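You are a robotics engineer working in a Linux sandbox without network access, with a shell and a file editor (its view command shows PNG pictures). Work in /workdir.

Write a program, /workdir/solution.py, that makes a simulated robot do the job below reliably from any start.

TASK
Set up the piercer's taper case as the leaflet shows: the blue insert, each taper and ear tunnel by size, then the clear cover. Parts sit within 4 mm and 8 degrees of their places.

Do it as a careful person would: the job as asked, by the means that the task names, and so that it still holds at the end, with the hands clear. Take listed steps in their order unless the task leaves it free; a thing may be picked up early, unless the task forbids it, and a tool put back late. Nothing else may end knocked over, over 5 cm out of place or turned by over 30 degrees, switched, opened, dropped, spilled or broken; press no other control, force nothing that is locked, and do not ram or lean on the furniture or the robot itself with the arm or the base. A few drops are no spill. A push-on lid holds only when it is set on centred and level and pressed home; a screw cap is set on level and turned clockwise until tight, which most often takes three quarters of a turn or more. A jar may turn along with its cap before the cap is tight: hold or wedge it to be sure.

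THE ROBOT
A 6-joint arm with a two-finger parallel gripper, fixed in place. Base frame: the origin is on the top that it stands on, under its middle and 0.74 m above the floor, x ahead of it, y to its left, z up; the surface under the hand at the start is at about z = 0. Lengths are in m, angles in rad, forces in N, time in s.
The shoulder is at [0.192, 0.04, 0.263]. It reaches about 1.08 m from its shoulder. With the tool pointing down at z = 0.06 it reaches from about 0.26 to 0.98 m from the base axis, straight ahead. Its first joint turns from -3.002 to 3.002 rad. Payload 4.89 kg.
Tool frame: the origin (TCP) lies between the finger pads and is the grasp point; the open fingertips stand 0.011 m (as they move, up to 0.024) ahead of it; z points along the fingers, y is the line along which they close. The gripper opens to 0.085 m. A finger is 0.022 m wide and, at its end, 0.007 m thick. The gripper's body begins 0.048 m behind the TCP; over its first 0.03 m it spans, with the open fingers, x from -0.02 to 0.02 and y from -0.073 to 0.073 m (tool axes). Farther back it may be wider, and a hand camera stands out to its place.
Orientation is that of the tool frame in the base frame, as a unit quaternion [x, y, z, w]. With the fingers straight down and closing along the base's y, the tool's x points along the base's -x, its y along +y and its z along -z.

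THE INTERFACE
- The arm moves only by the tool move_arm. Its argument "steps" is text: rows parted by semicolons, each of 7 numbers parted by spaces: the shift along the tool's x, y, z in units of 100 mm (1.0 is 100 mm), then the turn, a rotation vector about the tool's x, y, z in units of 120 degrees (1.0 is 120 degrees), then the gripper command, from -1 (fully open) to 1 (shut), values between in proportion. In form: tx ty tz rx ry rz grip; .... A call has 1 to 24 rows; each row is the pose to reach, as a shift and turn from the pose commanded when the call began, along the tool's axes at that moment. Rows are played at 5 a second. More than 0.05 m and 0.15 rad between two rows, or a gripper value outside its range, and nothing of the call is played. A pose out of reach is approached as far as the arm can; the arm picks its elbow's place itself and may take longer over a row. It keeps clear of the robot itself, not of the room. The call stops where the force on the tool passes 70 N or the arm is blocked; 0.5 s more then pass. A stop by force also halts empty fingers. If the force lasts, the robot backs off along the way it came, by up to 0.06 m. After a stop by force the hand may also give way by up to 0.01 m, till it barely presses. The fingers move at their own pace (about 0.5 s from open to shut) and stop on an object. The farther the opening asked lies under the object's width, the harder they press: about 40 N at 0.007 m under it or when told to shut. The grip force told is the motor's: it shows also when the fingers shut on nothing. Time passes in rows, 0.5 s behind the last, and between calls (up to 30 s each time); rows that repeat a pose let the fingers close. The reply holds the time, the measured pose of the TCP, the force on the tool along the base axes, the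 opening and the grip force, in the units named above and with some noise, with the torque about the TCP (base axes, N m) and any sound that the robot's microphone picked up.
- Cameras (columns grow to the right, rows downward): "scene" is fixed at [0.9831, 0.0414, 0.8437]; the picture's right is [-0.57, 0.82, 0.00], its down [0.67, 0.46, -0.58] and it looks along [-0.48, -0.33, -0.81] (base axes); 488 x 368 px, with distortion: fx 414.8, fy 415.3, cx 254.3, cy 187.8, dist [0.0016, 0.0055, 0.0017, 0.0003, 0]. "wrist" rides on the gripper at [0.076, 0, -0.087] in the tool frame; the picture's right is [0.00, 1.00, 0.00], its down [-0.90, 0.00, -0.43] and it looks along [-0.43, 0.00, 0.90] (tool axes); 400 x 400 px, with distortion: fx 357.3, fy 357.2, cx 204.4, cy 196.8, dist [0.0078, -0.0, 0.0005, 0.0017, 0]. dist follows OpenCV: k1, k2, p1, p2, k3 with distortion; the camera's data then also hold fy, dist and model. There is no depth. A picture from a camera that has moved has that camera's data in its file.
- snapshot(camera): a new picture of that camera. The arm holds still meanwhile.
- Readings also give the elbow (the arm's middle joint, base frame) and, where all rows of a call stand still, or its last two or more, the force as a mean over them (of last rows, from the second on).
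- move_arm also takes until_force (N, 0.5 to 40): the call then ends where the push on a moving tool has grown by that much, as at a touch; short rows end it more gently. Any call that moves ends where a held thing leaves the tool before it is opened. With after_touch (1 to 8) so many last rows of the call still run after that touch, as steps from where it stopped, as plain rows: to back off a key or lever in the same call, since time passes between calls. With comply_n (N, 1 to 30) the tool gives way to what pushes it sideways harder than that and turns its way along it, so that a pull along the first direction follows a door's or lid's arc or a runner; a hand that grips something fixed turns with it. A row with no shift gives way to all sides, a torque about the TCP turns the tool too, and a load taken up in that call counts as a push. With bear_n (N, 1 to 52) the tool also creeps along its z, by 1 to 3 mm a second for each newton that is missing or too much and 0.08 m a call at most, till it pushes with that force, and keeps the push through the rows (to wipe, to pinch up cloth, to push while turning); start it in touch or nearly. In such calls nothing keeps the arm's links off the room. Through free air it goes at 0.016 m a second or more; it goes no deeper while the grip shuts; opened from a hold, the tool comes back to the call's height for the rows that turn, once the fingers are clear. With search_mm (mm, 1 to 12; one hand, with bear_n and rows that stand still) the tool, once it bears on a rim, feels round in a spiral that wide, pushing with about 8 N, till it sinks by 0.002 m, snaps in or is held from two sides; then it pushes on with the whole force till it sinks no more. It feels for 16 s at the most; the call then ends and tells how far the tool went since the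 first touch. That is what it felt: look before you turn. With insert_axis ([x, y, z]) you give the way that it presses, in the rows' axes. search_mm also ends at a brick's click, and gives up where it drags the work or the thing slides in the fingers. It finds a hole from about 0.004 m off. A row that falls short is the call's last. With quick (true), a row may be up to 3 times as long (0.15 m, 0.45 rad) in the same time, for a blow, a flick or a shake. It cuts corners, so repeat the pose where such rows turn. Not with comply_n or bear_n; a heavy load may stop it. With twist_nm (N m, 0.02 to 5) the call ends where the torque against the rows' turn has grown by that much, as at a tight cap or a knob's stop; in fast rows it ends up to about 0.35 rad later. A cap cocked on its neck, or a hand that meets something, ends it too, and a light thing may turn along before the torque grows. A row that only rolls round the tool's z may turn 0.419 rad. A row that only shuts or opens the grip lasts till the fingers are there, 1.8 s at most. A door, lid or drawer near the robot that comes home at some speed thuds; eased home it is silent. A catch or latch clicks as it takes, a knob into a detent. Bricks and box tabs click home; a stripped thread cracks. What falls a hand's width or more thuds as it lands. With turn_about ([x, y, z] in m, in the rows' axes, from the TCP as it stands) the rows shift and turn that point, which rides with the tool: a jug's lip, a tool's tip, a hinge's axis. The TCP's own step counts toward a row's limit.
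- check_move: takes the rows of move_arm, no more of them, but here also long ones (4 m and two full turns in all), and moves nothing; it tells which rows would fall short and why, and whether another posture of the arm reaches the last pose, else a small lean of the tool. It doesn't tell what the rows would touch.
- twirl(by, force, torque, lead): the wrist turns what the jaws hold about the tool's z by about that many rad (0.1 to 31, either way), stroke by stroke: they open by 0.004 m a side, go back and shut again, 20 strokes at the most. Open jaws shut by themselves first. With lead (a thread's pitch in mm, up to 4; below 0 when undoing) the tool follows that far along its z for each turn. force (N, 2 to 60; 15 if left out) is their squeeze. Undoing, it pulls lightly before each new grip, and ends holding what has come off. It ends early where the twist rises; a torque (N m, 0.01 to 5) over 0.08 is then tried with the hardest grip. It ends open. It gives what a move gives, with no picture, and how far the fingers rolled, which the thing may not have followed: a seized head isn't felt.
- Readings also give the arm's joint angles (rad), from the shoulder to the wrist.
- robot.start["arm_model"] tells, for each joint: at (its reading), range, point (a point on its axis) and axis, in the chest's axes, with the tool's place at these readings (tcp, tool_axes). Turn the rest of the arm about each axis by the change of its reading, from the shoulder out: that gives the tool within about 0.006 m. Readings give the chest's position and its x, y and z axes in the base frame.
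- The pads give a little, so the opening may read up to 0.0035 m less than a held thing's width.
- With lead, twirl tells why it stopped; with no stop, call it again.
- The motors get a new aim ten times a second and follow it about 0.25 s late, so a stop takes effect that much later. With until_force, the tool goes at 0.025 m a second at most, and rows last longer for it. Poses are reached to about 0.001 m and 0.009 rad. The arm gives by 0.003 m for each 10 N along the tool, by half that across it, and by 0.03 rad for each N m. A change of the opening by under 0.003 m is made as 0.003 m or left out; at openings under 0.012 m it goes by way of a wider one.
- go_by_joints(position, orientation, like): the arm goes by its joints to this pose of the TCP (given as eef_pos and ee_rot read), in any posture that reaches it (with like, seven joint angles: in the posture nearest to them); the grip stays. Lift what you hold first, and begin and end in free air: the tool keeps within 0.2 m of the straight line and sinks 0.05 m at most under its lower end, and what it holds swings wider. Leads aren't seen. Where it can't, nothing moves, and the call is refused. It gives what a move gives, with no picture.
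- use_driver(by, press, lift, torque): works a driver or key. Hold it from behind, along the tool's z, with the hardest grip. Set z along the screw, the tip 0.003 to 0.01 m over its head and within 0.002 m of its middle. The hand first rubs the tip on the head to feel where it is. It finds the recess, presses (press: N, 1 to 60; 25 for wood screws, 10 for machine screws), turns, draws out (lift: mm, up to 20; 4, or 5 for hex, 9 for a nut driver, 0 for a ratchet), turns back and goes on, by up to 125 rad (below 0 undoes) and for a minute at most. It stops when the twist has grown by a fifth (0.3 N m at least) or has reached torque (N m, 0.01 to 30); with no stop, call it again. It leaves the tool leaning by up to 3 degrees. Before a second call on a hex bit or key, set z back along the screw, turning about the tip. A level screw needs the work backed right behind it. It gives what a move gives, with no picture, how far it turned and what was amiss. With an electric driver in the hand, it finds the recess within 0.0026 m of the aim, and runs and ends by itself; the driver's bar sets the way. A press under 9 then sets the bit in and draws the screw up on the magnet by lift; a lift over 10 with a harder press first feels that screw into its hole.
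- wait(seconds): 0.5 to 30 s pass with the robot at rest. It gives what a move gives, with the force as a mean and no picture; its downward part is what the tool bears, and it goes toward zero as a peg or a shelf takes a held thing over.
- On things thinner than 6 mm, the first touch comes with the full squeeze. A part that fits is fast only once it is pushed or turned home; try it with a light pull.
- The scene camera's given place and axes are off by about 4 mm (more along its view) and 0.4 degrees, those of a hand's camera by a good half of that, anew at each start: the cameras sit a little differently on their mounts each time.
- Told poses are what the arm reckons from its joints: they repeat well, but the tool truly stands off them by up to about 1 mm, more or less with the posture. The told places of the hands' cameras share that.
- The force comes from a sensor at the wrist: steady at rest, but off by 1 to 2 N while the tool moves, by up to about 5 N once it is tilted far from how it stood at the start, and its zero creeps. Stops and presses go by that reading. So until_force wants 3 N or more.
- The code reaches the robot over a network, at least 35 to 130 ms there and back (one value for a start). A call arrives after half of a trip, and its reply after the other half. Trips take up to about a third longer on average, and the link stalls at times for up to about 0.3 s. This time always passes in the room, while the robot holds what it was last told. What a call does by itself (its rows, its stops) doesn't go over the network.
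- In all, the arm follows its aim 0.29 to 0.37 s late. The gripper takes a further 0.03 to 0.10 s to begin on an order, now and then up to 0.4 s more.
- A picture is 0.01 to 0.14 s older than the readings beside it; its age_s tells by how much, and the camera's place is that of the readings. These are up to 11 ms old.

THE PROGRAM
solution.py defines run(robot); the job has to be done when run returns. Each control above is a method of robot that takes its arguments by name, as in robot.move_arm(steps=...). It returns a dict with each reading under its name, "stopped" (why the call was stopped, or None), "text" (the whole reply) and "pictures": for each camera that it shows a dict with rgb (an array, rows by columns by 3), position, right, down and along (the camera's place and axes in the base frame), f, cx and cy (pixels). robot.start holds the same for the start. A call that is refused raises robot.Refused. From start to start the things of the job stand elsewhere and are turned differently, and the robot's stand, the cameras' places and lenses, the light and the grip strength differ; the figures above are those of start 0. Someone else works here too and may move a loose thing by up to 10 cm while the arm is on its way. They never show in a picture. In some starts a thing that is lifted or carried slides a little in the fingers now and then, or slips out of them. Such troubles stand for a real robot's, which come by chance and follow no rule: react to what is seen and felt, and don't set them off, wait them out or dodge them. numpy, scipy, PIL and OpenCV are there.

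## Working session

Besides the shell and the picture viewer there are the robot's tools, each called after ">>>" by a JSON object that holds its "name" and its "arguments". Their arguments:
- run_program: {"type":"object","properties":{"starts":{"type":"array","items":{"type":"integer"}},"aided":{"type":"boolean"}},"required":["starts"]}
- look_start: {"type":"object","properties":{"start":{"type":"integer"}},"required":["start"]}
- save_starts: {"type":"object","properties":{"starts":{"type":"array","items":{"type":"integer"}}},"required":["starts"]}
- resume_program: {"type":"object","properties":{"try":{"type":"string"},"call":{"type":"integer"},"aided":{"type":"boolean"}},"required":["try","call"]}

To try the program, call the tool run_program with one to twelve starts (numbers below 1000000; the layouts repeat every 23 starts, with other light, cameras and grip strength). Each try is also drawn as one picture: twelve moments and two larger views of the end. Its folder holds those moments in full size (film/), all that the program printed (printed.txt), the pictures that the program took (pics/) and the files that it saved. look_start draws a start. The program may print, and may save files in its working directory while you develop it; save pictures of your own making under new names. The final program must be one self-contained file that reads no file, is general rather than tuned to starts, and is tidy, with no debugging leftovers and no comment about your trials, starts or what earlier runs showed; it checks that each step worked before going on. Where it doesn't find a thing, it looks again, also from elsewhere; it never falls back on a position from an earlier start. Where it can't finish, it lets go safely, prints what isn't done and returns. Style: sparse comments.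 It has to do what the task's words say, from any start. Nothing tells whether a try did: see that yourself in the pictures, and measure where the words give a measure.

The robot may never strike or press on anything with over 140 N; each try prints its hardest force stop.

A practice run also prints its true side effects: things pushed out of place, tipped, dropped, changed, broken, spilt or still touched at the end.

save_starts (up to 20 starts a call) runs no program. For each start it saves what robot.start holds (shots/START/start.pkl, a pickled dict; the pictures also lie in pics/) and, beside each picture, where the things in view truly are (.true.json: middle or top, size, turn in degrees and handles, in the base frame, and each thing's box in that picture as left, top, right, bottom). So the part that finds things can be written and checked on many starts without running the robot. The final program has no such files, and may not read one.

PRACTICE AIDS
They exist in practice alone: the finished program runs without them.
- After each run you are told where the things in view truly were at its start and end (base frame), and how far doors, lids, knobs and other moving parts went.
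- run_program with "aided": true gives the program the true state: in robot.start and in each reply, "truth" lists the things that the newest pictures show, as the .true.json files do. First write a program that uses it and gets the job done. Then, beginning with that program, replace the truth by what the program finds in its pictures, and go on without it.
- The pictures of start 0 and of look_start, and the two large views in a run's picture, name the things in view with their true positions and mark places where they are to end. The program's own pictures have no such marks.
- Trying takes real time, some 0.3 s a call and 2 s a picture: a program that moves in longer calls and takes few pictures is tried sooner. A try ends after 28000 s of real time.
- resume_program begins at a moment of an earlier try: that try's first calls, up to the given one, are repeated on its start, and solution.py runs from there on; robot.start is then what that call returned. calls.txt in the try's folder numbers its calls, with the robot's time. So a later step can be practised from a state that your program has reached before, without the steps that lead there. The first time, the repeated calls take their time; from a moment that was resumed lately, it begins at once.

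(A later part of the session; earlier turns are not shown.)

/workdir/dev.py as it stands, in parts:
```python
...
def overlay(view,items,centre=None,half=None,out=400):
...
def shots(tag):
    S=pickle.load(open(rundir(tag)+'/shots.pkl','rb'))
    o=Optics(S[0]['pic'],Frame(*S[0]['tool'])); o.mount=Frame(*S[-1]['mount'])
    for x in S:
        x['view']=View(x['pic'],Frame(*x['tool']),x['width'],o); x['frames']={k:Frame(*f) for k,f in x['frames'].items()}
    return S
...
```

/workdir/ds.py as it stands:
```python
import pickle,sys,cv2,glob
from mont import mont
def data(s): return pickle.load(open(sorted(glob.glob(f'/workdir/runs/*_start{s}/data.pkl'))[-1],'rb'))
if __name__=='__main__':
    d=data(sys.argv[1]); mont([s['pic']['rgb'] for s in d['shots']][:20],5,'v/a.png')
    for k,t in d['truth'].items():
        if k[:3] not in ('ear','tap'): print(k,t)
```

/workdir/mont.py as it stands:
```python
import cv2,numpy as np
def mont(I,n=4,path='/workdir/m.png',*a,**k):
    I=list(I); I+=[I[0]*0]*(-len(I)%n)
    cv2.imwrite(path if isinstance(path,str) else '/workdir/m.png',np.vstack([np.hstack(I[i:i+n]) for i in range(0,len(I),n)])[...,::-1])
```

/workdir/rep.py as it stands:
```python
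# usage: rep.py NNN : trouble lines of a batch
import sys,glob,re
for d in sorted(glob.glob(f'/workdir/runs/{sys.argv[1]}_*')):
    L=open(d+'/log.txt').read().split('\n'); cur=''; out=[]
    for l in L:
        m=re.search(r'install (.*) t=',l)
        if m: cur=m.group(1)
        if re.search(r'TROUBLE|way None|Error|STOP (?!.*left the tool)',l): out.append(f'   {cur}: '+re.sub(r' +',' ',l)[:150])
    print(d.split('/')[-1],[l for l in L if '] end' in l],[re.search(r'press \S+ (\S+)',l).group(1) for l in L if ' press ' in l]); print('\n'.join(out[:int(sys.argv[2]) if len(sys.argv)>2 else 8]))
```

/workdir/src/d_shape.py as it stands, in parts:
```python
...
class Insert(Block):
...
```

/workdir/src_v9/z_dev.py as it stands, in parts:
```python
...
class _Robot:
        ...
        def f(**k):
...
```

>>> {"name": "run_program", "arguments": {"starts": [1004,1009,171,183,184,185], "aided": true}}

```text
start 1004: the program ran to its end; ended at 1228 s after 646 calls; force stops 0; side effects: none; picture: runs/044_start1004/film.png
truly, at the start (base frame, m): taper case middle [0.616, -0.164, 0.007], turned 92.0 degrees; taper insert middle [0.646, -0.329, 0.008], turned 0.0 degrees; taper middle [0.932, -0.19, 0.041], turned 177.0 degrees; ear tunnel middle [0.509, -0.282, 0.008], turned 39.0 degrees; taper middle [0.873, -0.244, 0.042], turned 177.0 degrees; ear tunnel middle [0.497, -0.163, 0.01], turned -23.0 degrees; taper middle [0.984, -0.251, 0.044], turned 177.0 degrees; ear tunnel middle [0.31, -0.299, 0.008], turned 54.0 degrees; taper middle [0.988, -0.193, 0.045], turned 177.0 degrees; ear tunnel middle [0.385, -0.255, 0.014], turned -94.0 degrees; taper middle [0.928, -0.248, 0.047], turned 177.0 degrees; ear tunnel middle [0.473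, -0.211, 0.014], turned -58.0 degrees; taper middle [0.843, -0.126, 0.042], turned 117.0 degrees; ear tunnel middle [0.41, -0.146, 0.012], turned 113.0 degrees; case cover middle [0.443, -0.464, 0.058], turned 93.0 degrees
truly, at the end (base frame, m): taper case middle [0.615, -0.162, 0.007], turned 93.0 degrees; taper insert middle [0.594, -0.163, 0.012], turned 93.0 degrees; taper middle [0.599, -0.251, 0.039], turned 59.0 degrees; ear tunnel middle [0.643, -0.249, 0.012], turned 28.0 degrees; taper middle [0.596, -0.219, 0.04], turned -105.0 degrees; ear tunnel middle [0.642, -0.217, 0.012], turned 161.0 degrees; taper middle [0.595, -0.185, 0.042], turned 75.0 degrees; ear tunnel middle [0.64, -0.182, 0.012], turned 32.0 degrees; taper middle [0.593, -0.15, 0.043], turned -79.0 degrees; ear tunnel middle [0.638, -0.148, 0.012], turned -68.0 degrees; taper middle [0.592, -0.114, 0.045], turned 86.0 degrees; ear tunnel middle [0.637, -0.112, 0.012], turned -55.0 degrees; taper middle [0.591, -0.077, 0.046], turned -146.0 degrees; ear tunnel middle [0.635, -0.075, 0.012], turned -151.0 degrees; case cover middle [0.616, -0.16, 0.062], turned 93.0 degrees; drip board middle [0.412, -0.206, 0.003], turned -174.0 degrees
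Trying again, as the load slipped.
The case is set up.

start 1009: the program ran to its end; ended at 1255 s after 679 calls; force stops 0; side effects: none; picture: runs/044_start1009/film.png
truly, at the start (base frame, m): taper case middle [0.497, -0.137, 0.007], turned -83.0 degrees; taper insert middle [0.493, -0.33, 0.008], turned 169.0 degrees; taper middle [0.802, -0.242, 0.041], turned 143.0 degrees; ear tunnel middle [0.198, -0.279, 0.014], turned -167.0 degrees; taper middle [0.722, -0.255, 0.042], turned 143.0 degrees; ear tunnel middle [0.366, -0.132, 0.008], turned -16.0 degrees; taper middle [0.811, -0.322, 0.044], turned 143.0 degrees; ear tunnel middle [0.174, -0.218, 0.011], turned -1.0 degrees; taper middle [0.847, -0.276, 0.045], turned 143.0 degrees; ear tunnel middle [0.136, -0.287, 0.008], turned 145.0 degrees; taper middle [0.767, -0.288, 0.047], turned 143.0 degrees; ear tunnel middle [0.304, -0.255, 0.014], turned -94.0 degrees; taper middle [0.6, -0.034, 0.042], turned 64.0 degrees; ear tunnel middle [0.251, -0.194, 0.012], turned -156.0 degrees; case cover middle [0.248, -0.42, 0.058], turned -179.0 degrees; leaflet middle [0.684, -0.494, 0.133], turned -176.0 degrees
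truly, at the end (base frame, m): taper case middle [0.497, -0.137, 0.007], turned -82.0 degrees; taper insert middle [0.519, -0.134, 0.012], turned -83.0 degrees; taper middle [0.509, -0.046, 0.039], turned 45.0 degrees; ear tunnel middle [0.462, -0.052, 0.012], turned 170.0 degrees; taper middle [0.512, -0.079, 0.04], turned -120.0 degrees; ear tunnel middle [0.466, -0.084, 0.012], turned -33.0 degrees; taper middle [0.516, -0.112, 0.042], turned 70.0 degrees; ear tunnel middle [0.47, -0.118, 0.012], turned 163.0 degrees; taper middle [0.522, -0.146, 0.043], turned 44.0 degrees; ear tunnel middle [0.476, -0.152, 0.012], turned -51.0 degrees; taper middle [0.525, -0.182, 0.045], turned -135.0 degrees; ear tunnel middle [0.48, -0.188, 0.012], turned -61.0 degrees; taper middle [0.531, -0.219, 0.046], turned 146.0 degrees; ear tunnel middle [0.485, -0.224, 0.012], turned 160.0 degrees; case cover middle [0.497, -0.137, 0.062], turned 97.0 degrees; leaflet middle [0.684, -0.494, 0.133], turned -176.0 degrees
Trying again, as the load slipped.
Trying again, as the load slipped.
The case is set up.

start 171: the program ran to its end; ended at 1086 s after 607 calls; force stops 0; side effects: none; picture: runs/044_start171/film.png
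truly, at the start (base frame, m): taper case middle [0.637, -0.08, 0.007], turned -65.0 degrees; taper insert middle [0.568, -0.263, 0.008], turned 2.0 degrees; taper middle [0.871, -0.17, 0.041], turned 171.0 degrees; ear tunnel middle [0.348, -0.156, 0.014], turned 108.0 degrees; taper middle [0.807, -0.219, 0.042], turned 171.0 degrees; ear tunnel middle [0.46, -0.011, 0.008], turned 144.0 degrees; taper middle [0.917, -0.236, 0.044], turned 171.0 degrees; ear tunnel middle [0.332, -0.053, 0.008], turned 117.0 degrees; taper middle [0.926, -0.179, 0.045], turned 171.0 degrees; ear tunnel middle [0.306, -0.178, 0.014], turned -180.0 degrees; taper middle [0.862, -0.228, 0.047], turned 171.0 degrees; ear tunnel middle [0.414, -0.178, 0.014], turned -180.0 degrees; taper middle [0.841, -0.08, 0.042], turned 30.0 degrees; ear tunnel middle [0.391, -0.056, 0.008], turned -178.0 degrees; case cover middle [0.293, -0.284, 0.058], turned -174.0 degrees; drip board middle [0.36, -0.151, 0.003], turned -180.0 degrees
truly, at the end (base frame, m): taper case middle [0.639, -0.083, 0.007], turned -66.0 degrees; taper insert middle [0.659, -0.073, 0.012], turned -66.0 degrees; taper middle [0.623, 0.007, 0.039], turned 74.0 degrees; ear tunnel middle [0.582, -0.013, 0.012], turned -121.0 degrees; taper middle [0.635, -0.022, 0.04], turned -105.0 degrees; ear tunnel middle [0.594, -0.042, 0.012], turned 88.0 degrees; taper middle [0.649, -0.054, 0.042], turned -104.0 degrees; ear tunnel middle [0.608, -0.072, 0.012], turned 93.0 degrees; taper middle [0.664, -0.085, 0.043], turned -105.0 degrees; ear tunnel middle [0.622, -0.104, 0.012], turned -82.0 degrees; taper middle [0.679, -0.118, 0.045], turned -104.0 degrees; ear tunnel middle [0.637, -0.137, 0.012], turned 148.0 degrees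; taper middle [0.694, -0.151, 0.046], turned -33.0 degrees; ear tunnel middle [0.653, -0.171, 0.012], turned -150.0 degrees; case cover middle [0.64, -0.084, 0.062], turned 114.0 degrees; drying rack middle [0.866, -0.199, 0.009], turned 171.0 degrees
Trying again, as the 20 mm taper does not go in.
The case is set up.

start 183: the program ran to its end; ended at 1104 s after 586 calls; force stops 0; side effects: none; picture: runs/044_start183/film.png
truly, at the start (base frame, m): taper case middle [0.684, -0.134, 0.007], turned 45.0 degrees; taper insert middle [0.692, -0.335, 0.008], turned 13.0 degrees; taper middle [0.923, -0.269, 0.041], turned -167.0 degrees; ear tunnel middle [0.46, -0.228, 0.014], turned -180.0 degrees; taper middle [0.882, -0.338, 0.042], turned -167.0 degrees; ear tunnel middle [0.499, -0.119, 0.008], turned -110.0 degrees; taper middle [0.991, -0.313, 0.044], turned -167.0 degrees; ear tunnel middle [0.412, -0.062, 0.008], turned 17.0 degrees; taper middle [0.978, -0.256, 0.045], turned -167.0 degrees; ear tunnel middle [0.386, -0.229, 0.014], turned -164.0 degrees; taper middle [0.936, -0.325, 0.047], turned -167.0 degrees; ear tunnel middle [0.514, -0.228, 0.014], turned -180.0 degrees; taper middle [0.864, -0.091, 0.042], turned 83.0 degrees; ear tunnel middle [0.513, -0.057, 0.008], turned 8.0 degrees; case cover middle [0.424, -0.334, 0.058], turned 178.0 degrees; drip board middle [0.46, -0.201, 0.003], turned -180.0 degrees
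truly, at the end (base frame, m): taper case middle [0.682, -0.136, 0.007], turned 45.0 degrees; taper insert middle [0.667, -0.121, 0.012], turned 45.0 degrees; taper middle [0.606, -0.183, 0.039], turned 178.0 degrees; ear tunnel middle [0.636, -0.215, 0.012], turned 29.0 degrees; taper middle [0.628, -0.16, 0.04], turned 88.0 degrees; ear tunnel middle [0.66, -0.192, 0.012], turned -179.0 degrees; taper middle [0.652, -0.136, 0.042], turned 43.0 degrees; ear tunnel middle [0.684, -0.169, 0.012], turned -35.0 degrees; taper middle [0.675, -0.112, 0.043], turned -107.0 degrees; ear tunnel middle [0.708, -0.143, 0.012], turned 50.0 degrees; taper middle [0.702, -0.086, 0.045], turned 103.0 degrees; ear tunnel middle [0.734, -0.118, 0.012], turned 48.0 degrees; taper middle [0.728, -0.06, 0.046], turned -7.0 degrees; ear tunnel middle [0.76, -0.092, 0.012], turned 13.0 degrees; case cover middle [0.681, -0.136, 0.062], turned -135.0 degrees; drying rack middle [0.93, -0.297, 0.009], turned -167.0 degrees
The case is set up.

start 184: the program ran to its end; ended at 1092 s after 600 calls; force stops 0; side effects: none; picture: runs/044_start184/film.png
truly, at the start (base frame, m): taper case middle [0.568, -0.205, 0.007], turned 174.0 degrees; taper insert middle [0.554, -0.331, 0.008], turned 173.0 degrees; taper middle [0.826, -0.278, 0.041], turned 180.0 degrees; ear tunnel middle [0.316, -0.253, 0.014], turned 177.0 degrees; taper middle [0.77, -0.336, 0.042], turned 180.0 degrees; ear tunnel middle [0.391, -0.222, 0.014], turned 112.0 degrees; taper middle [0.882, -0.336, 0.044], turned 180.0 degrees; ear tunnel middle [0.256, -0.073, 0.008], turned -42.0 degrees; taper middle [0.882, -0.278, 0.045], turned 180.0 degrees; ear tunnel middle [0.253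, -0.284, 0.011], turned -114.0 degrees; taper middle [0.826, -0.336, 0.047], turned 180.0 degrees; ear tunnel middle [0.398, -0.136, 0.008], turned -43.0 degrees; taper middle [0.607, -0.085, 0.042], turned 74.0 degrees; ear tunnel middle [0.431, -0.056, 0.008], turned -114.0 degrees; case cover middle [0.27, -0.367, 0.058], turned 179.0 degrees; drip board middle [0.317, -0.226, 0.003], turned 177.0 degrees
truly, at the end (base frame, m): taper case middle [0.567, -0.206, 0.007], turned 175.0 degrees; taper insert middle [0.565, -0.228, 0.012], turned 174.0 degrees; taper middle [0.653, -0.236, 0.039], turned 129.0 degrees; ear tunnel middle [0.656, -0.191, 0.012], turned -23.0 degrees; taper middle [0.621, -0.233, 0.04], turned 129.0 degrees; ear tunnel middle [0.625, -0.187, 0.012], turned 107.0 degrees; taper middle [0.587, -0.23, 0.042], turned -51.0 degrees; ear tunnel middle [0.591, -0.184, 0.012], turned 27.0 degrees; taper middle [0.552, -0.226, 0.043], turned 84.0 degrees; ear tunnel middle [0.557, -0.18, 0.012], turned 62.0 degrees; taper middle [0.517, -0.223, 0.045], turned -95.0 degrees; ear tunnel middle [0.52, -0.177, 0.012], turned -34.0 degrees; taper middle [0.479, -0.22, 0.046], turned 159.0 degrees; ear tunnel middle [0.483, -0.174, 0.012], turned -85.0 degrees; case cover middle [0.568, -0.205, 0.062], turned 175.0 degrees; drying rack middle [0.826, -0.307, 0.009], turned 180.0 degrees
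Trying again, as the load slipped.
The case is set up.

start 185: the program ran to its end; ended at 1133 s after 613 calls; force stops 0; side effects: none; picture: runs/044_start185/film.png
truly, at the start (base frame, m): taper case middle [0.609, -0.06, 0.007], turned 108.0 degrees; taper insert middle [0.621, -0.286, 0.008], turned -169.0 degrees; taper middle [0.812, -0.14, 0.041], turned -179.0 degrees; ear tunnel middle [0.341, -0.169, 0.014], turned -160.0 degrees; taper middle [0.758, -0.199, 0.042], turned -179.0 degrees; ear tunnel middle [0.419, -0.096, 0.007], turned 103.0 degrees; taper middle [0.869, -0.196, 0.044], turned -179.0 degrees; ear tunnel middle [0.282, -0.166, 0.014], turned 156.0 degrees; taper middle [0.868, -0.138, 0.045], turned -179.0 degrees; ear tunnel middle [0.313, -0.227, 0.009], turned -168.0 degrees; taper middle [0.814, -0.198, 0.047], turned -179.0 degrees; ear tunnel middle [0.422, -0.175, 0.011], turned -67.0 degrees; taper middle [0.742, -0.052, 0.042], turned -178.0 degrees; ear tunnel middle [0.417, 0.065, 0.008], turned 105.0 degrees; case cover middle [0.332, -0.328, 0.058], turned 166.0 degrees; leaflet middle [0.721, -0.467, 0.133], turned 178.0 degrees
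truly, at the end (base frame, m): taper case middle [0.608, -0.058, 0.007], turned 109.0 degrees; taper insert middle [0.588, -0.066, 0.012], turned 109.0 degrees; taper middle [0.615, -0.149, 0.039], turned 65.0 degrees; ear tunnel middle [0.658, -0.134, 0.012], turned -160.0 degrees; taper middle [0.605, -0.119, 0.04], turned -83.0 degrees; ear tunnel middle [0.649, -0.103, 0.012], turned -168.0 degrees; taper middle [0.595, -0.086, 0.042], turned -116.0 degrees; ear tunnel middle [0.637, -0.072, 0.012], turned -112.0 degrees; taper middle [0.583, -0.053, 0.043], turned -84.0 degrees; ear tunnel middle [0.626, -0.039, 0.012], turned -1.0 degrees; taper middle [0.571, -0.02, 0.045], turned -84.0 degrees; ear tunnel middle [0.615, -0.004, 0.012], turned -34.0 degrees; taper middle [0.559, 0.016, 0.046], turned -84.0 degrees; ear tunnel middle [0.602, 0.031, 0.012], turned 144.0 degrees; case cover middle [0.607, -0.057, 0.062], turned 109.0 degrees; drying rack middle [0.813, -0.168, 0.009], turned -179.0 degrees
The case is set up.
```

```bash
cd /workdir; ls runs | tail -8; python3 rep.py 044 12; grep -h TRUTH runs/044_*/log.txt | cut -c1-170 | head -60
```

```text
043_start1004
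043_start1009
044_start1004
044_start1009
044_start171
044_start183
044_start184
044_start185
044_start1004 ['[646] end 1227.6 cpu=82'] ['0.1', '0.2', '-0.1']
   16 mm taper: [216] TROUBLE in place : the load slipped w 0.0 at [ 839. -185.6 78.2]
044_start1009 ['[679] end 1254.8 cpu=82'] ['0.9', '-0.6', '-0.1']
   insert: [70] TROUBLE in place : the load slipped w 0.0 at [ 499.4 -277.4 74.7]
   14 mm taper: [216] TROUBLE in place : the load slipped w 9.1 at [ 608.9 -148.5 76.6]
044_start171 ['[607] end 1086.4 cpu=67'] ['-0.2', '-0.7', '1.3']
   20 mm taper: [312] TROUBLE in place : the 20 mm taper does not go in w 21.6 at [ 691.9 -146.4 59.8]
044_start183 ['[586] end 1103.9 cpu=80'] ['0.7', '-0.9', '-0.3']

044_start184 ['[600] end 1092.3 cpu=77'] ['0.2', '0.1', '-0.1']
   16 mm ear tunnel: [417] TROUBLE in set_down : the load slipped w 0.0 at [577.2 -66.7 61. ]
044_start185 ['[613] end 1133.3 cpu=84'] ['-0.1', '0.2', '0.9']

[320] TRUTH 20 mm taper moved [0.54, -0.26, 0.043] -> [0.543, -0.262, 0.042] tilt 0
[451]   TRUTH 14 mm ear tunnel moved [0.608, -0.071, 0.015] -> [0.607, -0.071, 0.012] tilt 0
[573]   TRUTH 14 mm taper moved [0.654, -0.134, 0.042] -> [0.652, -0.136, 0.042] tilt 0
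[573]   TRUTH 18 mm ear tunnel moved [0.736, -0.115, 0.012] -> [0.734, -0.117, 0.012] tilt 0
[452]  TRUTH 16 mm ear tunnel moved [0.6, -0.059, 0.016] -> [0.598, -0.057, 0.008] tilt 0
[350]  TRUTH 12 mm ear tunnel moved [0.539, -0.26, 0.015] -> [0.538, -0.26, 0.008] tilt 0
[439]  TRUTH 16 mm ear tunnel moved [0.539, -0.26, 0.013] -> [0.542, -0.26, 0.008] tilt 180
```

```bash
cd /workdir; grep -n "install 20 mm taper" runs/044_start171/log.txt; awk '/install 20 mm taper/{f=1} f{print; n++} n>90{exit}' runs/044_start171/log.txt | cut -c1-210
```

```text
158:[261] install 20 mm taper t=496.9 cpu=47
202:[321] install 20 mm taper t=592.6 cpu=49
[261] install 20 mm taper t=496.9 cpu=47
[267]   settle 20 mm taper q 0.41 (840.1,-79.7,41.6) tilt 0 err [-0.9  0.3 -0.4] true tilt 0
[267]  located 20 mm taper (840.1,-79.7,41.6) tilt 0 err [-0.9  0.3 -0.4] true tilt 0
[269]  track cover True q 0.47 (292.0,-284.0,58.0) yaw 5.6 tilt 0.0 err [-1. -0.  0.] true yaw -174.0 tilt 0
[269]  pick 20 mm taper t=511.4 cpu=47
[269]   chose (840.1,-79.7,41.3) yaw 30 lean 0 gap 31.3
[272]   track 20 mm taper True q 0.21 (840.1,-79.7,41.6) tilt 0 err [-0.9  0.3 -0.4] true tilt 0
[275]   opening 0.0 -> 21.6 39.8
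[275]  place 20 mm taper t=525.7 cpu=48
[275]   chose (691.8,-148.8,45.2) yaw 114 lean 0 gap 17.6
[275]   way (12, 'level 35')
[280]   hold slid 0.0 [ 0.2  0.  41.2] lean 0.1 w 21.6 (692.5,-149.3,76.4) tilt 0 err [-0.5 -0.3 -0.6] true tilt 1
[280]   track insert True q 0.56 (654.2,-65.2,11.5) yaw -65.4 tilt 0.0 err [-2.8  5.8 -0.5] true yaw -65.0 tilt 0
[282]   hold slid 0.0 [ 0.2  0.  41.2] lean 0.1 w 21.6 (689.8,-144.2,80.6) tilt 0 err [-0.2 -0.2 -0.4] true tilt 0
[282]   track insert True q 0.58 (654.6,-66.0,11.5) yaw -65.4 tilt 0.0 err [-2.4  5.  -0.5] true yaw -65.0 tilt 0
[284]   feel 4 off [-0.1  0.5 15.3] mrad [ 1.6  8.2 -1.3] F [0.6, -0.7, -0.4] T [0.05, 0.05, -0.02]
[286]   hold slid 0.0 [ 0.2  0.  41.2] lean 0.1 w 21.6 (690.7,-144.0,80.7) tilt 0 err [-0.3  0.  -0.3] true tilt 1
[286]   track insert True q 0.59 (654.8,-65.9,11.5) yaw -65.4 tilt 0.0 err [-2.2  5.1 -0.5] true yaw -65.0 tilt 0
[288]   feel 4 off [-0.2 -0.5 15. ] mrad [-2.2 -1.3 -1.2] F [0.4, -0.3, 0.4] T [-0.02, 0.01, 0.01]
[290]   hold slid 0.0 [ 0.2  0.  41.2] lean 0.1 w 21.6 (690.1,-144.1,80.7) tilt 0 err [-0.9  0.9 -0.3] true tilt 1
[290]   track insert True q 0.59 (654.5,-65.9,11.5) yaw -65.4 tilt 0.0 err [-2.5  5.1 -0.5] true yaw -65.0 tilt 0
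[292]   feel 4 off [ 0.6  0.2 15.1] mrad [-2.2 -1.3 -1.2] F [0.3, -0.2, 0.2] T [-0.02, 0.03, -0.01]
[294]   hold slid 0.0 [ 0.2  0.  41.2] lean 0.1 w 21.6 (690.2,-144.1,80.5) tilt 1 err [-0.8  0.9 -0.5] true tilt 1
[294]   track insert True q 0.59 (654.6,-66.0,11.5) yaw -65.4 tilt 0.0 err [-2.4  5.  -0.5] true yaw -65.0 tilt 0
[296]   feel 4 off [-0.1 -0.1 15.2] mrad [-2.2 -1.3  7.6] F [-0.3, -0.6, 0.1] T [0.07, -0.07, -0.03]
[298]   hold slid 0.0 [ 0.2  0.  41.2] lean 0.1 w 21.6 (690.1,-144.9,80.0) tilt 0 err [-0.9  0.1  0. ] true tilt 2
[298]   track insert True q 0.59 (655.8,-68.3,11.5) yaw -65.4 tilt 0.0 err [-1.2  2.7 -0.5] true yaw -65.0 tilt 0
[300]   feel 4 off [ 0.4 -0.1 14.9] mrad [ 7.2  2.2 -1.3] F [0.5, -1.1, -0.4] T [0.1, 0.04, -0.02]
[302]   hold slid 0.0 [ 0.2  0.  41.2] lean 0.1 w 21.6 (691.2,-146.6,80.6) tilt 0 err [-0.8  0.4 -0.4] true tilt 3
[302]   track insert True q 0.59 (654.6,-65.9,11.5) yaw -65.4 tilt 0.0 err [-2.4  5.1 -0.5] true yaw -65.0 tilt 0
[304]   feel 4 off [ 0.  -0.3 14.7] mrad [-0.6  4.8 -1.3] F [0.5, -0.5, 0.5] T [0.03, 0.03, -0.02]
[306]   hold slid 0.0 [ 0.2  0.  41.2] lean 0.1 w 21.6 (690.6,-143.4,80.1) tilt 0 err [-1.4  0.6 -0.9] true tilt 3
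[306]   track insert True q 0.59 (655.9,-68.4,11.5) yaw -65.4 tilt 0.0 err [-1.1  2.6 -0.5] true yaw -65.0 tilt 0
[308]   feel 4 off [ 0.3 -0.8 14.9] mrad [-4.9 -1.9 -1.2] F [0.4, -0.8, 0.1] T [0.04, 0.01, -0.03]
[310]   hold slid 0.0 [ 0.2  0.  41.2] lean 0.1 w 21.6 (691.1,-145.8,80.5) tilt 0 err [-0.9  1.2 -0.5] true tilt 4
[310]   track insert True q 0.60 (654.7,-66.1,11.5) yaw -65.4 tilt 0.0 err [-2.3  4.9 -0.5] true yaw -65.0 tilt 0
[312]   feel 4 off [ 0.5 -0.  14.6] mrad [-2.3  5.9 -4. ] F [0.5, -1.2, 0.7] T [0.08, -0.01, -0.02]
[312]   TROUBLE in place : the 20 mm taper does not go in w 21.6 at [ 691.9 -146.4   59.8]
[312] chose (540.1,-260.1,41.2) yaw -30 lean 0 gap 31.3
[312] way (20, 'level 35')
[319] feel 4 off [ 0.2 -0.   2.7] mrad [ 3.3 -0.9  0.3] F [1.0, -0.2, 0.2] T [0.02, 0.12, -0.03]
[320] TRUTH 20 mm taper moved [0.54, -0.26, 0.043] -> [0.543, -0.262, 0.042] tilt 0
[320] opening 27.6 -> 27.6 0.0
[321] released
[321] install 20 mm taper t=592.6 cpu=49
[327]   settle 20 mm taper q 0.45 (541.6,-261.3,41.6) tilt 0 err [-1.4  0.7 -0.4] true tilt 0
[327]  located 20 mm taper (541.6,-261.3,41.6) tilt 0 err [-1.4  0.7 -0.4] true tilt 0
[329]  track cover True q 0.54 (292.7,-283.5,58.0) yaw 5.4 tilt 0.0 err [-0.3  0.5  0. ] true yaw -174.0 tilt 0
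[329]  pick 20 mm taper t=605.1 cpu=49
[329]   chose (541.6,-261.3,41.3) yaw -210 lean 0 gap 31.3
[332]   track 20 mm taper True q 0.40 (541.4,-261.0,41.6) tilt 0 err [-1.6  1.  -0.4] true tilt 0
[335]   opening 0.0 -> 21.6 39.5
[335]  place 20 mm taper t=617.1 cpu=50
[335]   chose (690.2,-144.0,45.1) yaw 140 lean -0 gap 8.7
[335]   way (47, 'level 35')
[349]   hold slid 0.0 [ 0.3  0.  41.1] lean -0.0 w 21.6 (689.6,-144.4,77.0) tilt 0 err [-1.4  0.6 -1. ] true tilt 1
[349]   track insert True q 0.44 (654.0,-70.2,11.5) yaw -64.2 tilt 0.0 err [-3.   0.8 -0.5] true yaw -65.0 tilt 0
[351]   hold slid 0.0 [ 0.3  0.  41.1] lean -0.0 w 21.6 (692.3,-147.7,80.4) tilt 0 err [-0.7  0.3 -0.6] true tilt 0
[351]   track insert True q 0.44 (654.0,-70.2,11.5) yaw -64.3 tilt 0.0 err [-3.   0.8 -0.5] true yaw -65.0 tilt 0
[353]   feel 4 off [ 0.3 -0.4 -0.2] mrad [ 3.8 -1.7  1.8] F [0.5, -0.3, 0.3] T [0.02, 0.02, -0.02]
[354]   opening 27.6 -> 27.2 0.1
[355]   released
[362]  track insert True q 0.52 (655.6,-71.2,11.5) yaw -64.6 tilt 0.0 err [-1.4 -0.2 -0.5] true yaw -65.0 tilt 0
[362]  seated 20 mm taper True q 0.48 (691.8,-148.7,45.9) tilt 1 err [-1.2  0.3 -0.1] true tilt 0 off [-0.6 -1.1  0.3]
[362] install 10 mm ear tunnel t=665.4 cpu=50
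[368]   settle 10 mm ear tunnel q 0.70 (346.9,-155.2,14.0) tilt 0 err [-1.1  0.8  0. ] true tilt 0
[368]  located 10 mm ear tunnel (346.9,-155.2,14.0) tilt 0 err [-1.1  0.8  0. ] true tilt 0
[370]  track cover True q 0.53 (291.8,-283.1,58.0) yaw 5.4 tilt 0.0 err [-1.2  0.9  0. ] true yaw -174.0 tilt 0
[370]  pick 10 mm ear tunnel t=679.5 cpu=51
[370]   chose (346.6,-156.3,32.4) yaw -105 lean -5 gap 18.0
[373]   track 10 mm ear tunnel True q 0.46 (347.2,-155.0,14.0) tilt 0 err [-0.8  1.   0. ] true tilt 0
[376]   opening 0.0 -> 13.2 39.5
[376]  place 10 mm ear tunnel t=692.5 cpu=51
[376]   chose (577.5,-11.6,30.2) yaw 26 lean -5 gap 6.5
[376]   way (18, 'level 35')
[383]   hold slid 0.0 [-1.2  0.  26.2] lean -5.4 w 13.2 (576.0,-12.2,43.0) tilt 0 err [-1.  -0.2  0. ] true tilt 0
[383]   track case True q 0.71 (637.2,-80.5,7.0) yaw -65.3 tilt 0.0 err [-0.8  0.5  0. ] true yaw -65.0 tilt 0
[385]   hold slid 0.0 [-1.2  0.  26.2] lean -5.4 w 13.2 (579.0,-11.0,47.1) tilt 0 err [-1.   0.   0.1] true tilt 0
[385]   track case True q 0.71 (637.2,-80.5,7.0) yaw -65.3 tilt 0.0 err [-0.8  0.5  0. ] true yaw -65.0 tilt 0
[387]   feel 4 off [ 0.1 -0.3  0.3] mrad [-0.8 -0.3 -1. ] F [0.3, -0.1, 0.0] T [0.03, 0.05, -0.04]
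[388]   opening 19.2 -> 19.2 0.0
[389]   released
[395]  track case True q 0.76 (636.7,-80.9,7.0) yaw -65.4 tilt 0.0 err [-1.3  0.1  0. ] true yaw -65.0 tilt 0
[395]  seated 10 mm ear tunnel True q 0.75 (579.0,-11.3,11.9) tilt 2 err [-1.  -0.3 -0.1] true tilt 0 off [ 0.8  0.7 -0.1]
[395] install 12 mm ear tunnel t=720.4 cpu=52
[401]   settle 12 mm ear tunnel q 0.78 (458.9,-11.1,8.0) tilt 0 err [-1.1 -0.1  0. ] true tilt 0
[401]  located 12 mm ear tunnel (458.9,-11.1,8.0) tilt 0 err [-1.1 -0.1  0. ] true tilt 0
[403]  track cover True q 0.49 (292.4,-283.8,58.0) yaw 5.3 tilt 0.0 err [-0.6  0.2  0. ] true yaw -174.0 tilt 0
[403]  pick 12 mm ear tunnel t=733.4 cpu=53
[403]   chose (458.9,-11.1,25.5) yaw 30 lean 0 gap 15.0
[406]   track 12 mm ear tunnel True q 0.62 (459.3,-10.9,8.0) tilt 0 err [-0.7  0.1  0. ] true tilt 0
```

```bash
cd /workdir; grep -h "feel 4" runs/044_*/log.txt | cut -c1-150 | awk '{print}' | wc -l; for d in runs/044_* runs/041_*; do echo $d $(grep -c "feel 4" $d/log.txt) $(grep -c "hold slid" $d/log.txt) $(grep -c "released" $d/log.txt); done
```

```text
109
runs/044_start1004 18 28 18
runs/044_start1009 18 28 18
runs/044_start171 24 37 15
runs/044_start183 15 28 14
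runs/044_start184 16 28 16
runs/044_start185 18 28 17
runs/041_start160 16 28 16
runs/041_start169 17 28 17
runs/041_start173 15 28 14
runs/041_start174 14 27 16
runs/041_start175 17 28 17
runs/041_start176 18 29 18
runs/041_start177 18 28 17
runs/041_start178 16 28 15
runs/041_start179 18 28 17
runs/041_start180 16 29 14
runs/041_start181 18 29 17
runs/041_start182 15 28 14
```

```bash
cd /workdir; cat dev.py | head -70; cat src/e_fit.py; sed -n 140,158p runs/044_start171/log.txt | cut -c1-200
```

```text
import pickle,glob,sys,time,numpy as np,cv2
from mont import mont
from ds import data
import os
for f in ('a_head','b_arm','c_view','d_shape','e_fit','f_find','g_plan','h_job'):
    if os.path.exists(f'/workdir/src/{f}.py'): exec(compile(open(f'/workdir/src/{f}.py').read(),f'/workdir/src/{f}.py','exec'))
np.set_printoptions(precision=2,suppress=True,linewidth=200)
S=(46,47,50,51,55,58,61,62,64,66)
def tool_of(r): return Frame(np.array(r['eef_pos']),Rotation.from_quat(r['ee_rot']).as_matrix())
def load(s,d=None):
    d=d or data(s); sh=d['shots']
    o=Optics(sh[0]['pic'],tool_of(sh[0]['reading'])); V={}
    for x in sh: V.setdefault(x['tag'],[]).append(View(x['pic'],tool_of(x['reading']),x['reading']['width'],o))
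    return d,o,V
def gray(a,lo,hi): return cv2.cvtColor(np.clip((a-lo)/(hi-lo)*255,0,255).astype(np.uint8),cv2.COLOR_GRAY2RGB)
def level(x,y,z,yaw): return Frame(np.array([x,y,z],float),spin(yaw))
def tframe(t,shape):
    c=np.array(t['centre']); yaw=np.radians(t['yaw'])
    if not shape.round: return level(c[0],c[1],max(0,c[2]-t['size'][2]/2) if c[2]-t['size'][2]/2>.002 else 0,yaw)
    R=spin(yaw)@rot([0,np.radians(t['tilt']),0]); return Frame(c-R[:,2]*shape.length/2,R)
def overlay(view,items,centre=None,half=None,out=400):
    if centre is None: c=np.array([199.5,199.5]); half=200
    else: c=view.project(centre)
    k=out/(2*half); M=np.array([[k,0,out/2-k*c[0]],[0,k,out/2-k*c[1]]])
    im=cv2.warpAffine(view.rgb,M,(out,out),flags=cv2.INTER_CUBIC)
    for shape,frame in items:
        tr=Trace(shape,frame,view)
        for p,kd,sh in zip(tr.pixels,tr.kinds,tr.shown):
            q=M@np.r_[p,1]
            if sh: cv2.circle(im,tuple(int(v*16) for v in q),18,[(255,255,0),(0,255,0),(255,0,0),(0,255,255),(255,0,255)][kd],-1,cv2.LINE_AA,4)
    return im
def ortho(view,frame,z,w,h,res):
    u=(np.arange(int(w/res))+.5)*res-w/2; v=h/2-(np.arange(int(h/res))+.5)*res
    U,Vv=np.meshgrid(u,v); uv=view.project(frame(np.stack([U,Vv,0*U+z],-1)))
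    return cv2.remap(view.rgb/(view.optics.cast*view.level).astype(np.float32),uv.astype(np.float32),None,cv2.INTER_CUBIC),view.shows(uv)
def calibrated(s,fresh=False):
    d,o,V=load(s); C=Case(); f=tframe(d['truth']['taper case'],C); v=V['taper case']
    if os.path.exists(f'cache/{s}.pkl') and not fresh:
        m,f,q=pickle.load(open(f'cache/{s}.pkl','rb')); o.mount=Frame(*m); f=Frame(*f)
    else:
        f,q=calibrate(C,f,v); pickle.dump((tuple(o.mount),tuple(f),q),open(f'cache/{s}.pkl','wb'))
    return d,o,V,f,q
def rundir(tag): return sorted(glob.glob(f'/workdir/runs/*{tag}'))[-1]
def shots(tag):
    S=pickle.load(open(rundir(tag)+'/shots.pkl','rb'))
    o=Optics(S[0]['pic'],Frame(*S[0]['tool'])); o.mount=Frame(*S[-1]['mount'])
    for x in S:
        x['view']=View(x['pic'],Frame(*x['tool']),x['width'],o); x['frames']={k:Frame(*f) for k,f in x['frames'].items()}
    return S
class _R: pass
def job_at(S,k=-1):
    r=_R(); r.start=pickle.load(open('/workdir/shots/0/start.pkl','rb')); j=Job(r); j.optics=S[0]['view'].optics
    for t in j.things: t.frame=S[k]['frames'].get(t.name)
    return j
def key(t):
    n = t['name']; w = round(t['size'][0] * 1000)
    return {'taper': f'{w-2} mm taper', 'ear tunnel': f'{w-4} mm ear tunnel', 'taper case': 'case', 'taper insert': 'insert', 'case cover': 'cover', 'drip board': 'board', 'drying rack': 'rack'}.get(n, n)
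# ---------------------------------------------------------------- fitting a shape to pictures

Fit = namedtuple("Fit", "frame quality")


class Trace:
    """A shape's edges as one view should show them."""

    def __init__(self, shape, frame, view):
        camera = view.camera
        edges = shape.edges(frame.inv()(camera.p))
        self.view, self.image, self.kinds = view, view.layer(shape.tint), edges.kinds
        self.points = frame(edges.points)
        normals = unit(np.cross(edges.tangents @ frame.R.T, self.points - camera.p))
        self.normals = normals * np.sign(np.sum(normals * (edges.outward @ frame.R.T), 1, keepdims=True))
        flat = self.normals @ camera.R[:, :2]
        self.across = unit(flat)
        self.pixel = (self.points - camera.p) @ camera.R[:, 2] * np.linalg.norm(flat, axis=1) / view.f
        self.pixels = view.project(self.points)
        self.shown = view.shows(self.pixels)

    def respond(self, pixels):
        """How plainly each edge shows at these pixels; 1 is plain."""
        span = np.where(self.kinds >= LINE, np.maximum(1.8, 1.5 * MM / (np.abs(self.pixel) + 1e-6)), 1.2)
        inner, middle, outer = (cv2.remap(self.image, (pixels + (k * span)[:, None] * self.across).astype(np.float32),
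                                          None, cv2.INTER_LINEAR) for k in (-1, 0, 1))
        inside, on, outside = (np.maximum(np.maximum(s[..., 1], s[..., 2]), s[..., 3]) for s in (inner, middle, outer))
        change = inner - outer
        return np.choose(self.kinds, [change[..., 0] / 0.6, np.linalg.norm(change[..., 1:], axis=-1) / 0.35,
                                      (outside - inside) / 0.2, (np.minimum(inside, outside) - on) / 0.15,
                                      (on - np.maximum(inside, outside)) / 0.15])

    def offsets(self, reach):
        """How far outward each edge really lies, and how sure that is."""
        steps = np.arange(-reach - 1, reach + 1.1, 0.33)[:, None]
        response = self.respond(self.pixels + steps[..., None] * self.across)
        best = np.argmax(np.tanh(response / 2) * np.exp(-0.3 * (steps / reach) ** 2), 0)
        top = response[best, np.arange(len(best))]
        share = np.maximum(response - 0.7 * top, 0) * (np.abs(steps - steps[best, 0]) < 1.5)
        offset = (share * steps).sum(0) / (share.sum(0) + 1e-9)
        return offset, np.tanh(np.maximum(top, 0)) ** 2 * self.shown * (np.abs(offset) < reach)


def traces(shape, frame, views):
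    return [trace for trace in (Trace(shape, frame, view) for view in views) if len(trace.points)]


def facing(views, shape, frame):
    return [view for view in views if view.shows(view.project(frame(shape.skin[::7]))).mean() > 0.15]


def slide(shape, frame, views, reach=0.0, step=1.5 * MM):
    """The best of all level shifts of a frame within reach."""
    steps = np.arange(-int(reach / step), int(reach / step) + 1) * step
    shifts = grid(steps, steps, [0.0])
    total, count = np.zeros(len(shifts)), 20.0
    for trace in traces(shape, frame, views):
        pixels = trace.view.project(trace.points + shifts[:, None])
        shown = trace.view.shows(pixels)
        total, count = total + (np.tanh(trace.respond(pixels)) * shown).sum(1), count + shown.sum(1)
    best = np.argmax(total / count)
    return Fit(frame.moved(shifts[best]), (total / count)[best])


def refine(shape, seed, views, spread, axes=np.eye(3), reaches=(4, 3, 2, 1.5, 1.5), mount_spread=None):
    """Pulls a frame onto the edges in the views. Spread is how far it is free to shift (mm) and to
    turn (degrees) about the axes; with mount_spread the camera's seat is corrected along with it."""
    freedom = np.r_[spread, np.zeros(6) if mount_spread is None else mount_spread]
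    freedom = freedom * np.tile(np.repeat([MM, np.radians(1)], 3), 2)
    pivot = seed(shape.hull.mean(0))
    frame, change = seed, np.zeros(12)
    for reach in reaches:
        rows, misses, weights = [], [], []
        for trace in traces(shape, frame, views):
            offset, sure = trace.offsets(reach)
            n, points, camera = trace.normals, trace.points, trace.view.camera
            rows.append(np.c_[n @ axes, np.cross(points - pivot, n) @ axes, -n @ camera.R,
                              -np.cross(points - camera.p, n) @ camera.R] * freedom / trace.pixel[:, None])
            misses.append(offset)
            weights.append(sure)
        if not rows:
            break
        J, miss, sure = map(np.concatenate, (rows, misses, weights))
        step, weight = np.zeros(12), sure
        for _ in range(4):
            step = np.linalg.solve(J.T * weight @ J + np.eye(12), J.T * weight @ miss - change)
            weight = sure / (1 + ((miss - J @ step) / (0.3 * reach)) ** 2)
        change += step
        shift, turn, _, _ = (change * freedom).reshape(4, 3)
        turn = rot(axes @ turn)
        frame = Frame(pivot + axes @ shift + turn @ (seed.p - pivot), turn @ seed.R)
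        if mount_spread is not None:
            _, _, shift, turn = (step * freedom).reshape(4, 3)
            views[0].optics.mount = views[0].optics.mount @ Frame(shift, rot(turn))
    return slide(shape, frame, views)


def best_of(fits):
    return max(fits, key=lambda fit: fit.quality, default=Fit(None, -1.0))


def calibrate(shape, frame, views):
    """A thing's fit and the camera's seat, from views with the wrist rolled differently."""
    optics, seen, turns = views[0].optics, [], np.radians([0, -0.8, 0.8, -1.6, 1.6])
    told = optics.mount
    for view in views:
        tries = [frame.moved(z * MM * UP, turn * UP) for z in range(-9, 10, 3) for turn in turns]
        rough = best_of(slide(shape, start, [view], 14 * MM, 1.2 * MM) for start in tries)
        seen.append(refine(shape, rough.frame, [view], (2, 2, 3, 0, 0, 1)).frame)
        frame, turns = Frame(frame.p, seen[-1].R), [0.0]
    rows = np.concatenate([np.c_[np.eye(3)[:, :2], -view.seat.R] for view in views])
    both = np.linalg.lstsq(rows, np.concatenate([own.p - frame.p for own in seen]), rcond=None)[0]
    optics.mount = told.moved(both[2:])
    fit = refine(shape, frame.moved(np.r_[both[:2], 0]), views, (3, 3, 0, 0, 0, 1),
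                 reaches=(3, 3, 2, 2, 1.5, 1.5), mount_spread=[2] * 3 + [0.2] * 3)
    mount, optics.mount = optics.mount, told
    return fit, mount


[236]  located 18 mm taper (861.1,-227.3,46.2) tilt 0 err [-0.9  0.7 -0.8] true tilt 0
[238]  track cover True q 0.48 (291.9,-283.7,58.0) yaw 5.7 tilt 0.0 err [-1.1  0.3  0. ] true yaw -174.0 tilt 0
[238]  pick 18 mm taper t=457.0 cpu=46
[238]   chose (861.1,-227.3,47.4) yaw 30 lean 0 gap 37.2
[241]   track 18 mm taper True q 0.48 (861.0,-227.0,46.2) tilt 0 err [-1.   1.  -0.8] true tilt 0
[244]   opening 0.0 -> 19.6 39.8
[244]  place 18 mm taper t=470.4 cpu=46
[244]   chose (676.5,-115.2,44.7) yaw 114 lean -0 gap 16.7
[244]   way (12, 'level 35')
[249]   hold slid 0.0 [ 0.3  0.  40.7] lean -0.0 w 19.6 (676.5,-115.1,75.4) tilt 0 err [-0.5 -0.1  0.4] true tilt 0
[249]   track insert True q 0.66 (656.5,-70.7,11.5) yaw -65.5 tilt 0.0 err [-0.5  0.3 -0.5] true yaw -65.0 tilt 0
[251]   hold slid 0.0 [ 0.3  0.  40.7] lean -0.0 w 19.6 (677.4,-115.6,79.7) tilt 0 err [-0.6  0.4 -0.3] true tilt 0
[251]   track insert True q 0.66 (656.7,-70.7,11.5) yaw -65.5 tilt 0.0 err [-0.3  0.3 -0.5] true yaw -65.0 tilt 0
[253]   feel 4 off [-0.  -0.1  0.3] mrad [ 1.7 -1.6 -1.5] F [0.6, -0.3, -0.3] T [0.03, 0.06, -0.02]
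[254]   opening 25.6 -> 25.2 0.1
[255]   released
[261]  track insert True q 0.64 (656.8,-70.4,11.5) yaw -66.0 tilt 0.0 err [-0.2  0.6 -0.5] true yaw -65.0 tilt 0
[261]  seated 18 mm taper True q 0.29 (676.3,-115.0,44.1) tilt 1 err [-1.7 -0.  -0.9] true tilt 0 off [-0.3 -0.8 -0.1]
[261] install 20 mm taper t=496.9 cpu=47
```

```bash
cd /workdir; cat > t49.py <<'E'
from dev import *
S=shots('044_start171')
ims=[]
for x in S:
    if x['call'] in (249,280,282,349):
        I=Insert(); f=x['frames']['insert']
        ims.append(overlay(x['view'],[(I,f)],out=600))
        print(x['call'],f.p*1e3)
cv2.imwrite('m.png',cv2.cvtColor(np.vstack([np.hstack(ims[:2]),np.hstack(ims[2:])]),cv2.COLOR_RGB2BGR))
E
python3 t49.py
```

```text
249 [656.5  -70.86   4.  ]
280 [656.82 -70.37   4.  ]
282 [654.23 -65.2    4.  ]
349 [654.66 -66.07   4.  ]
```

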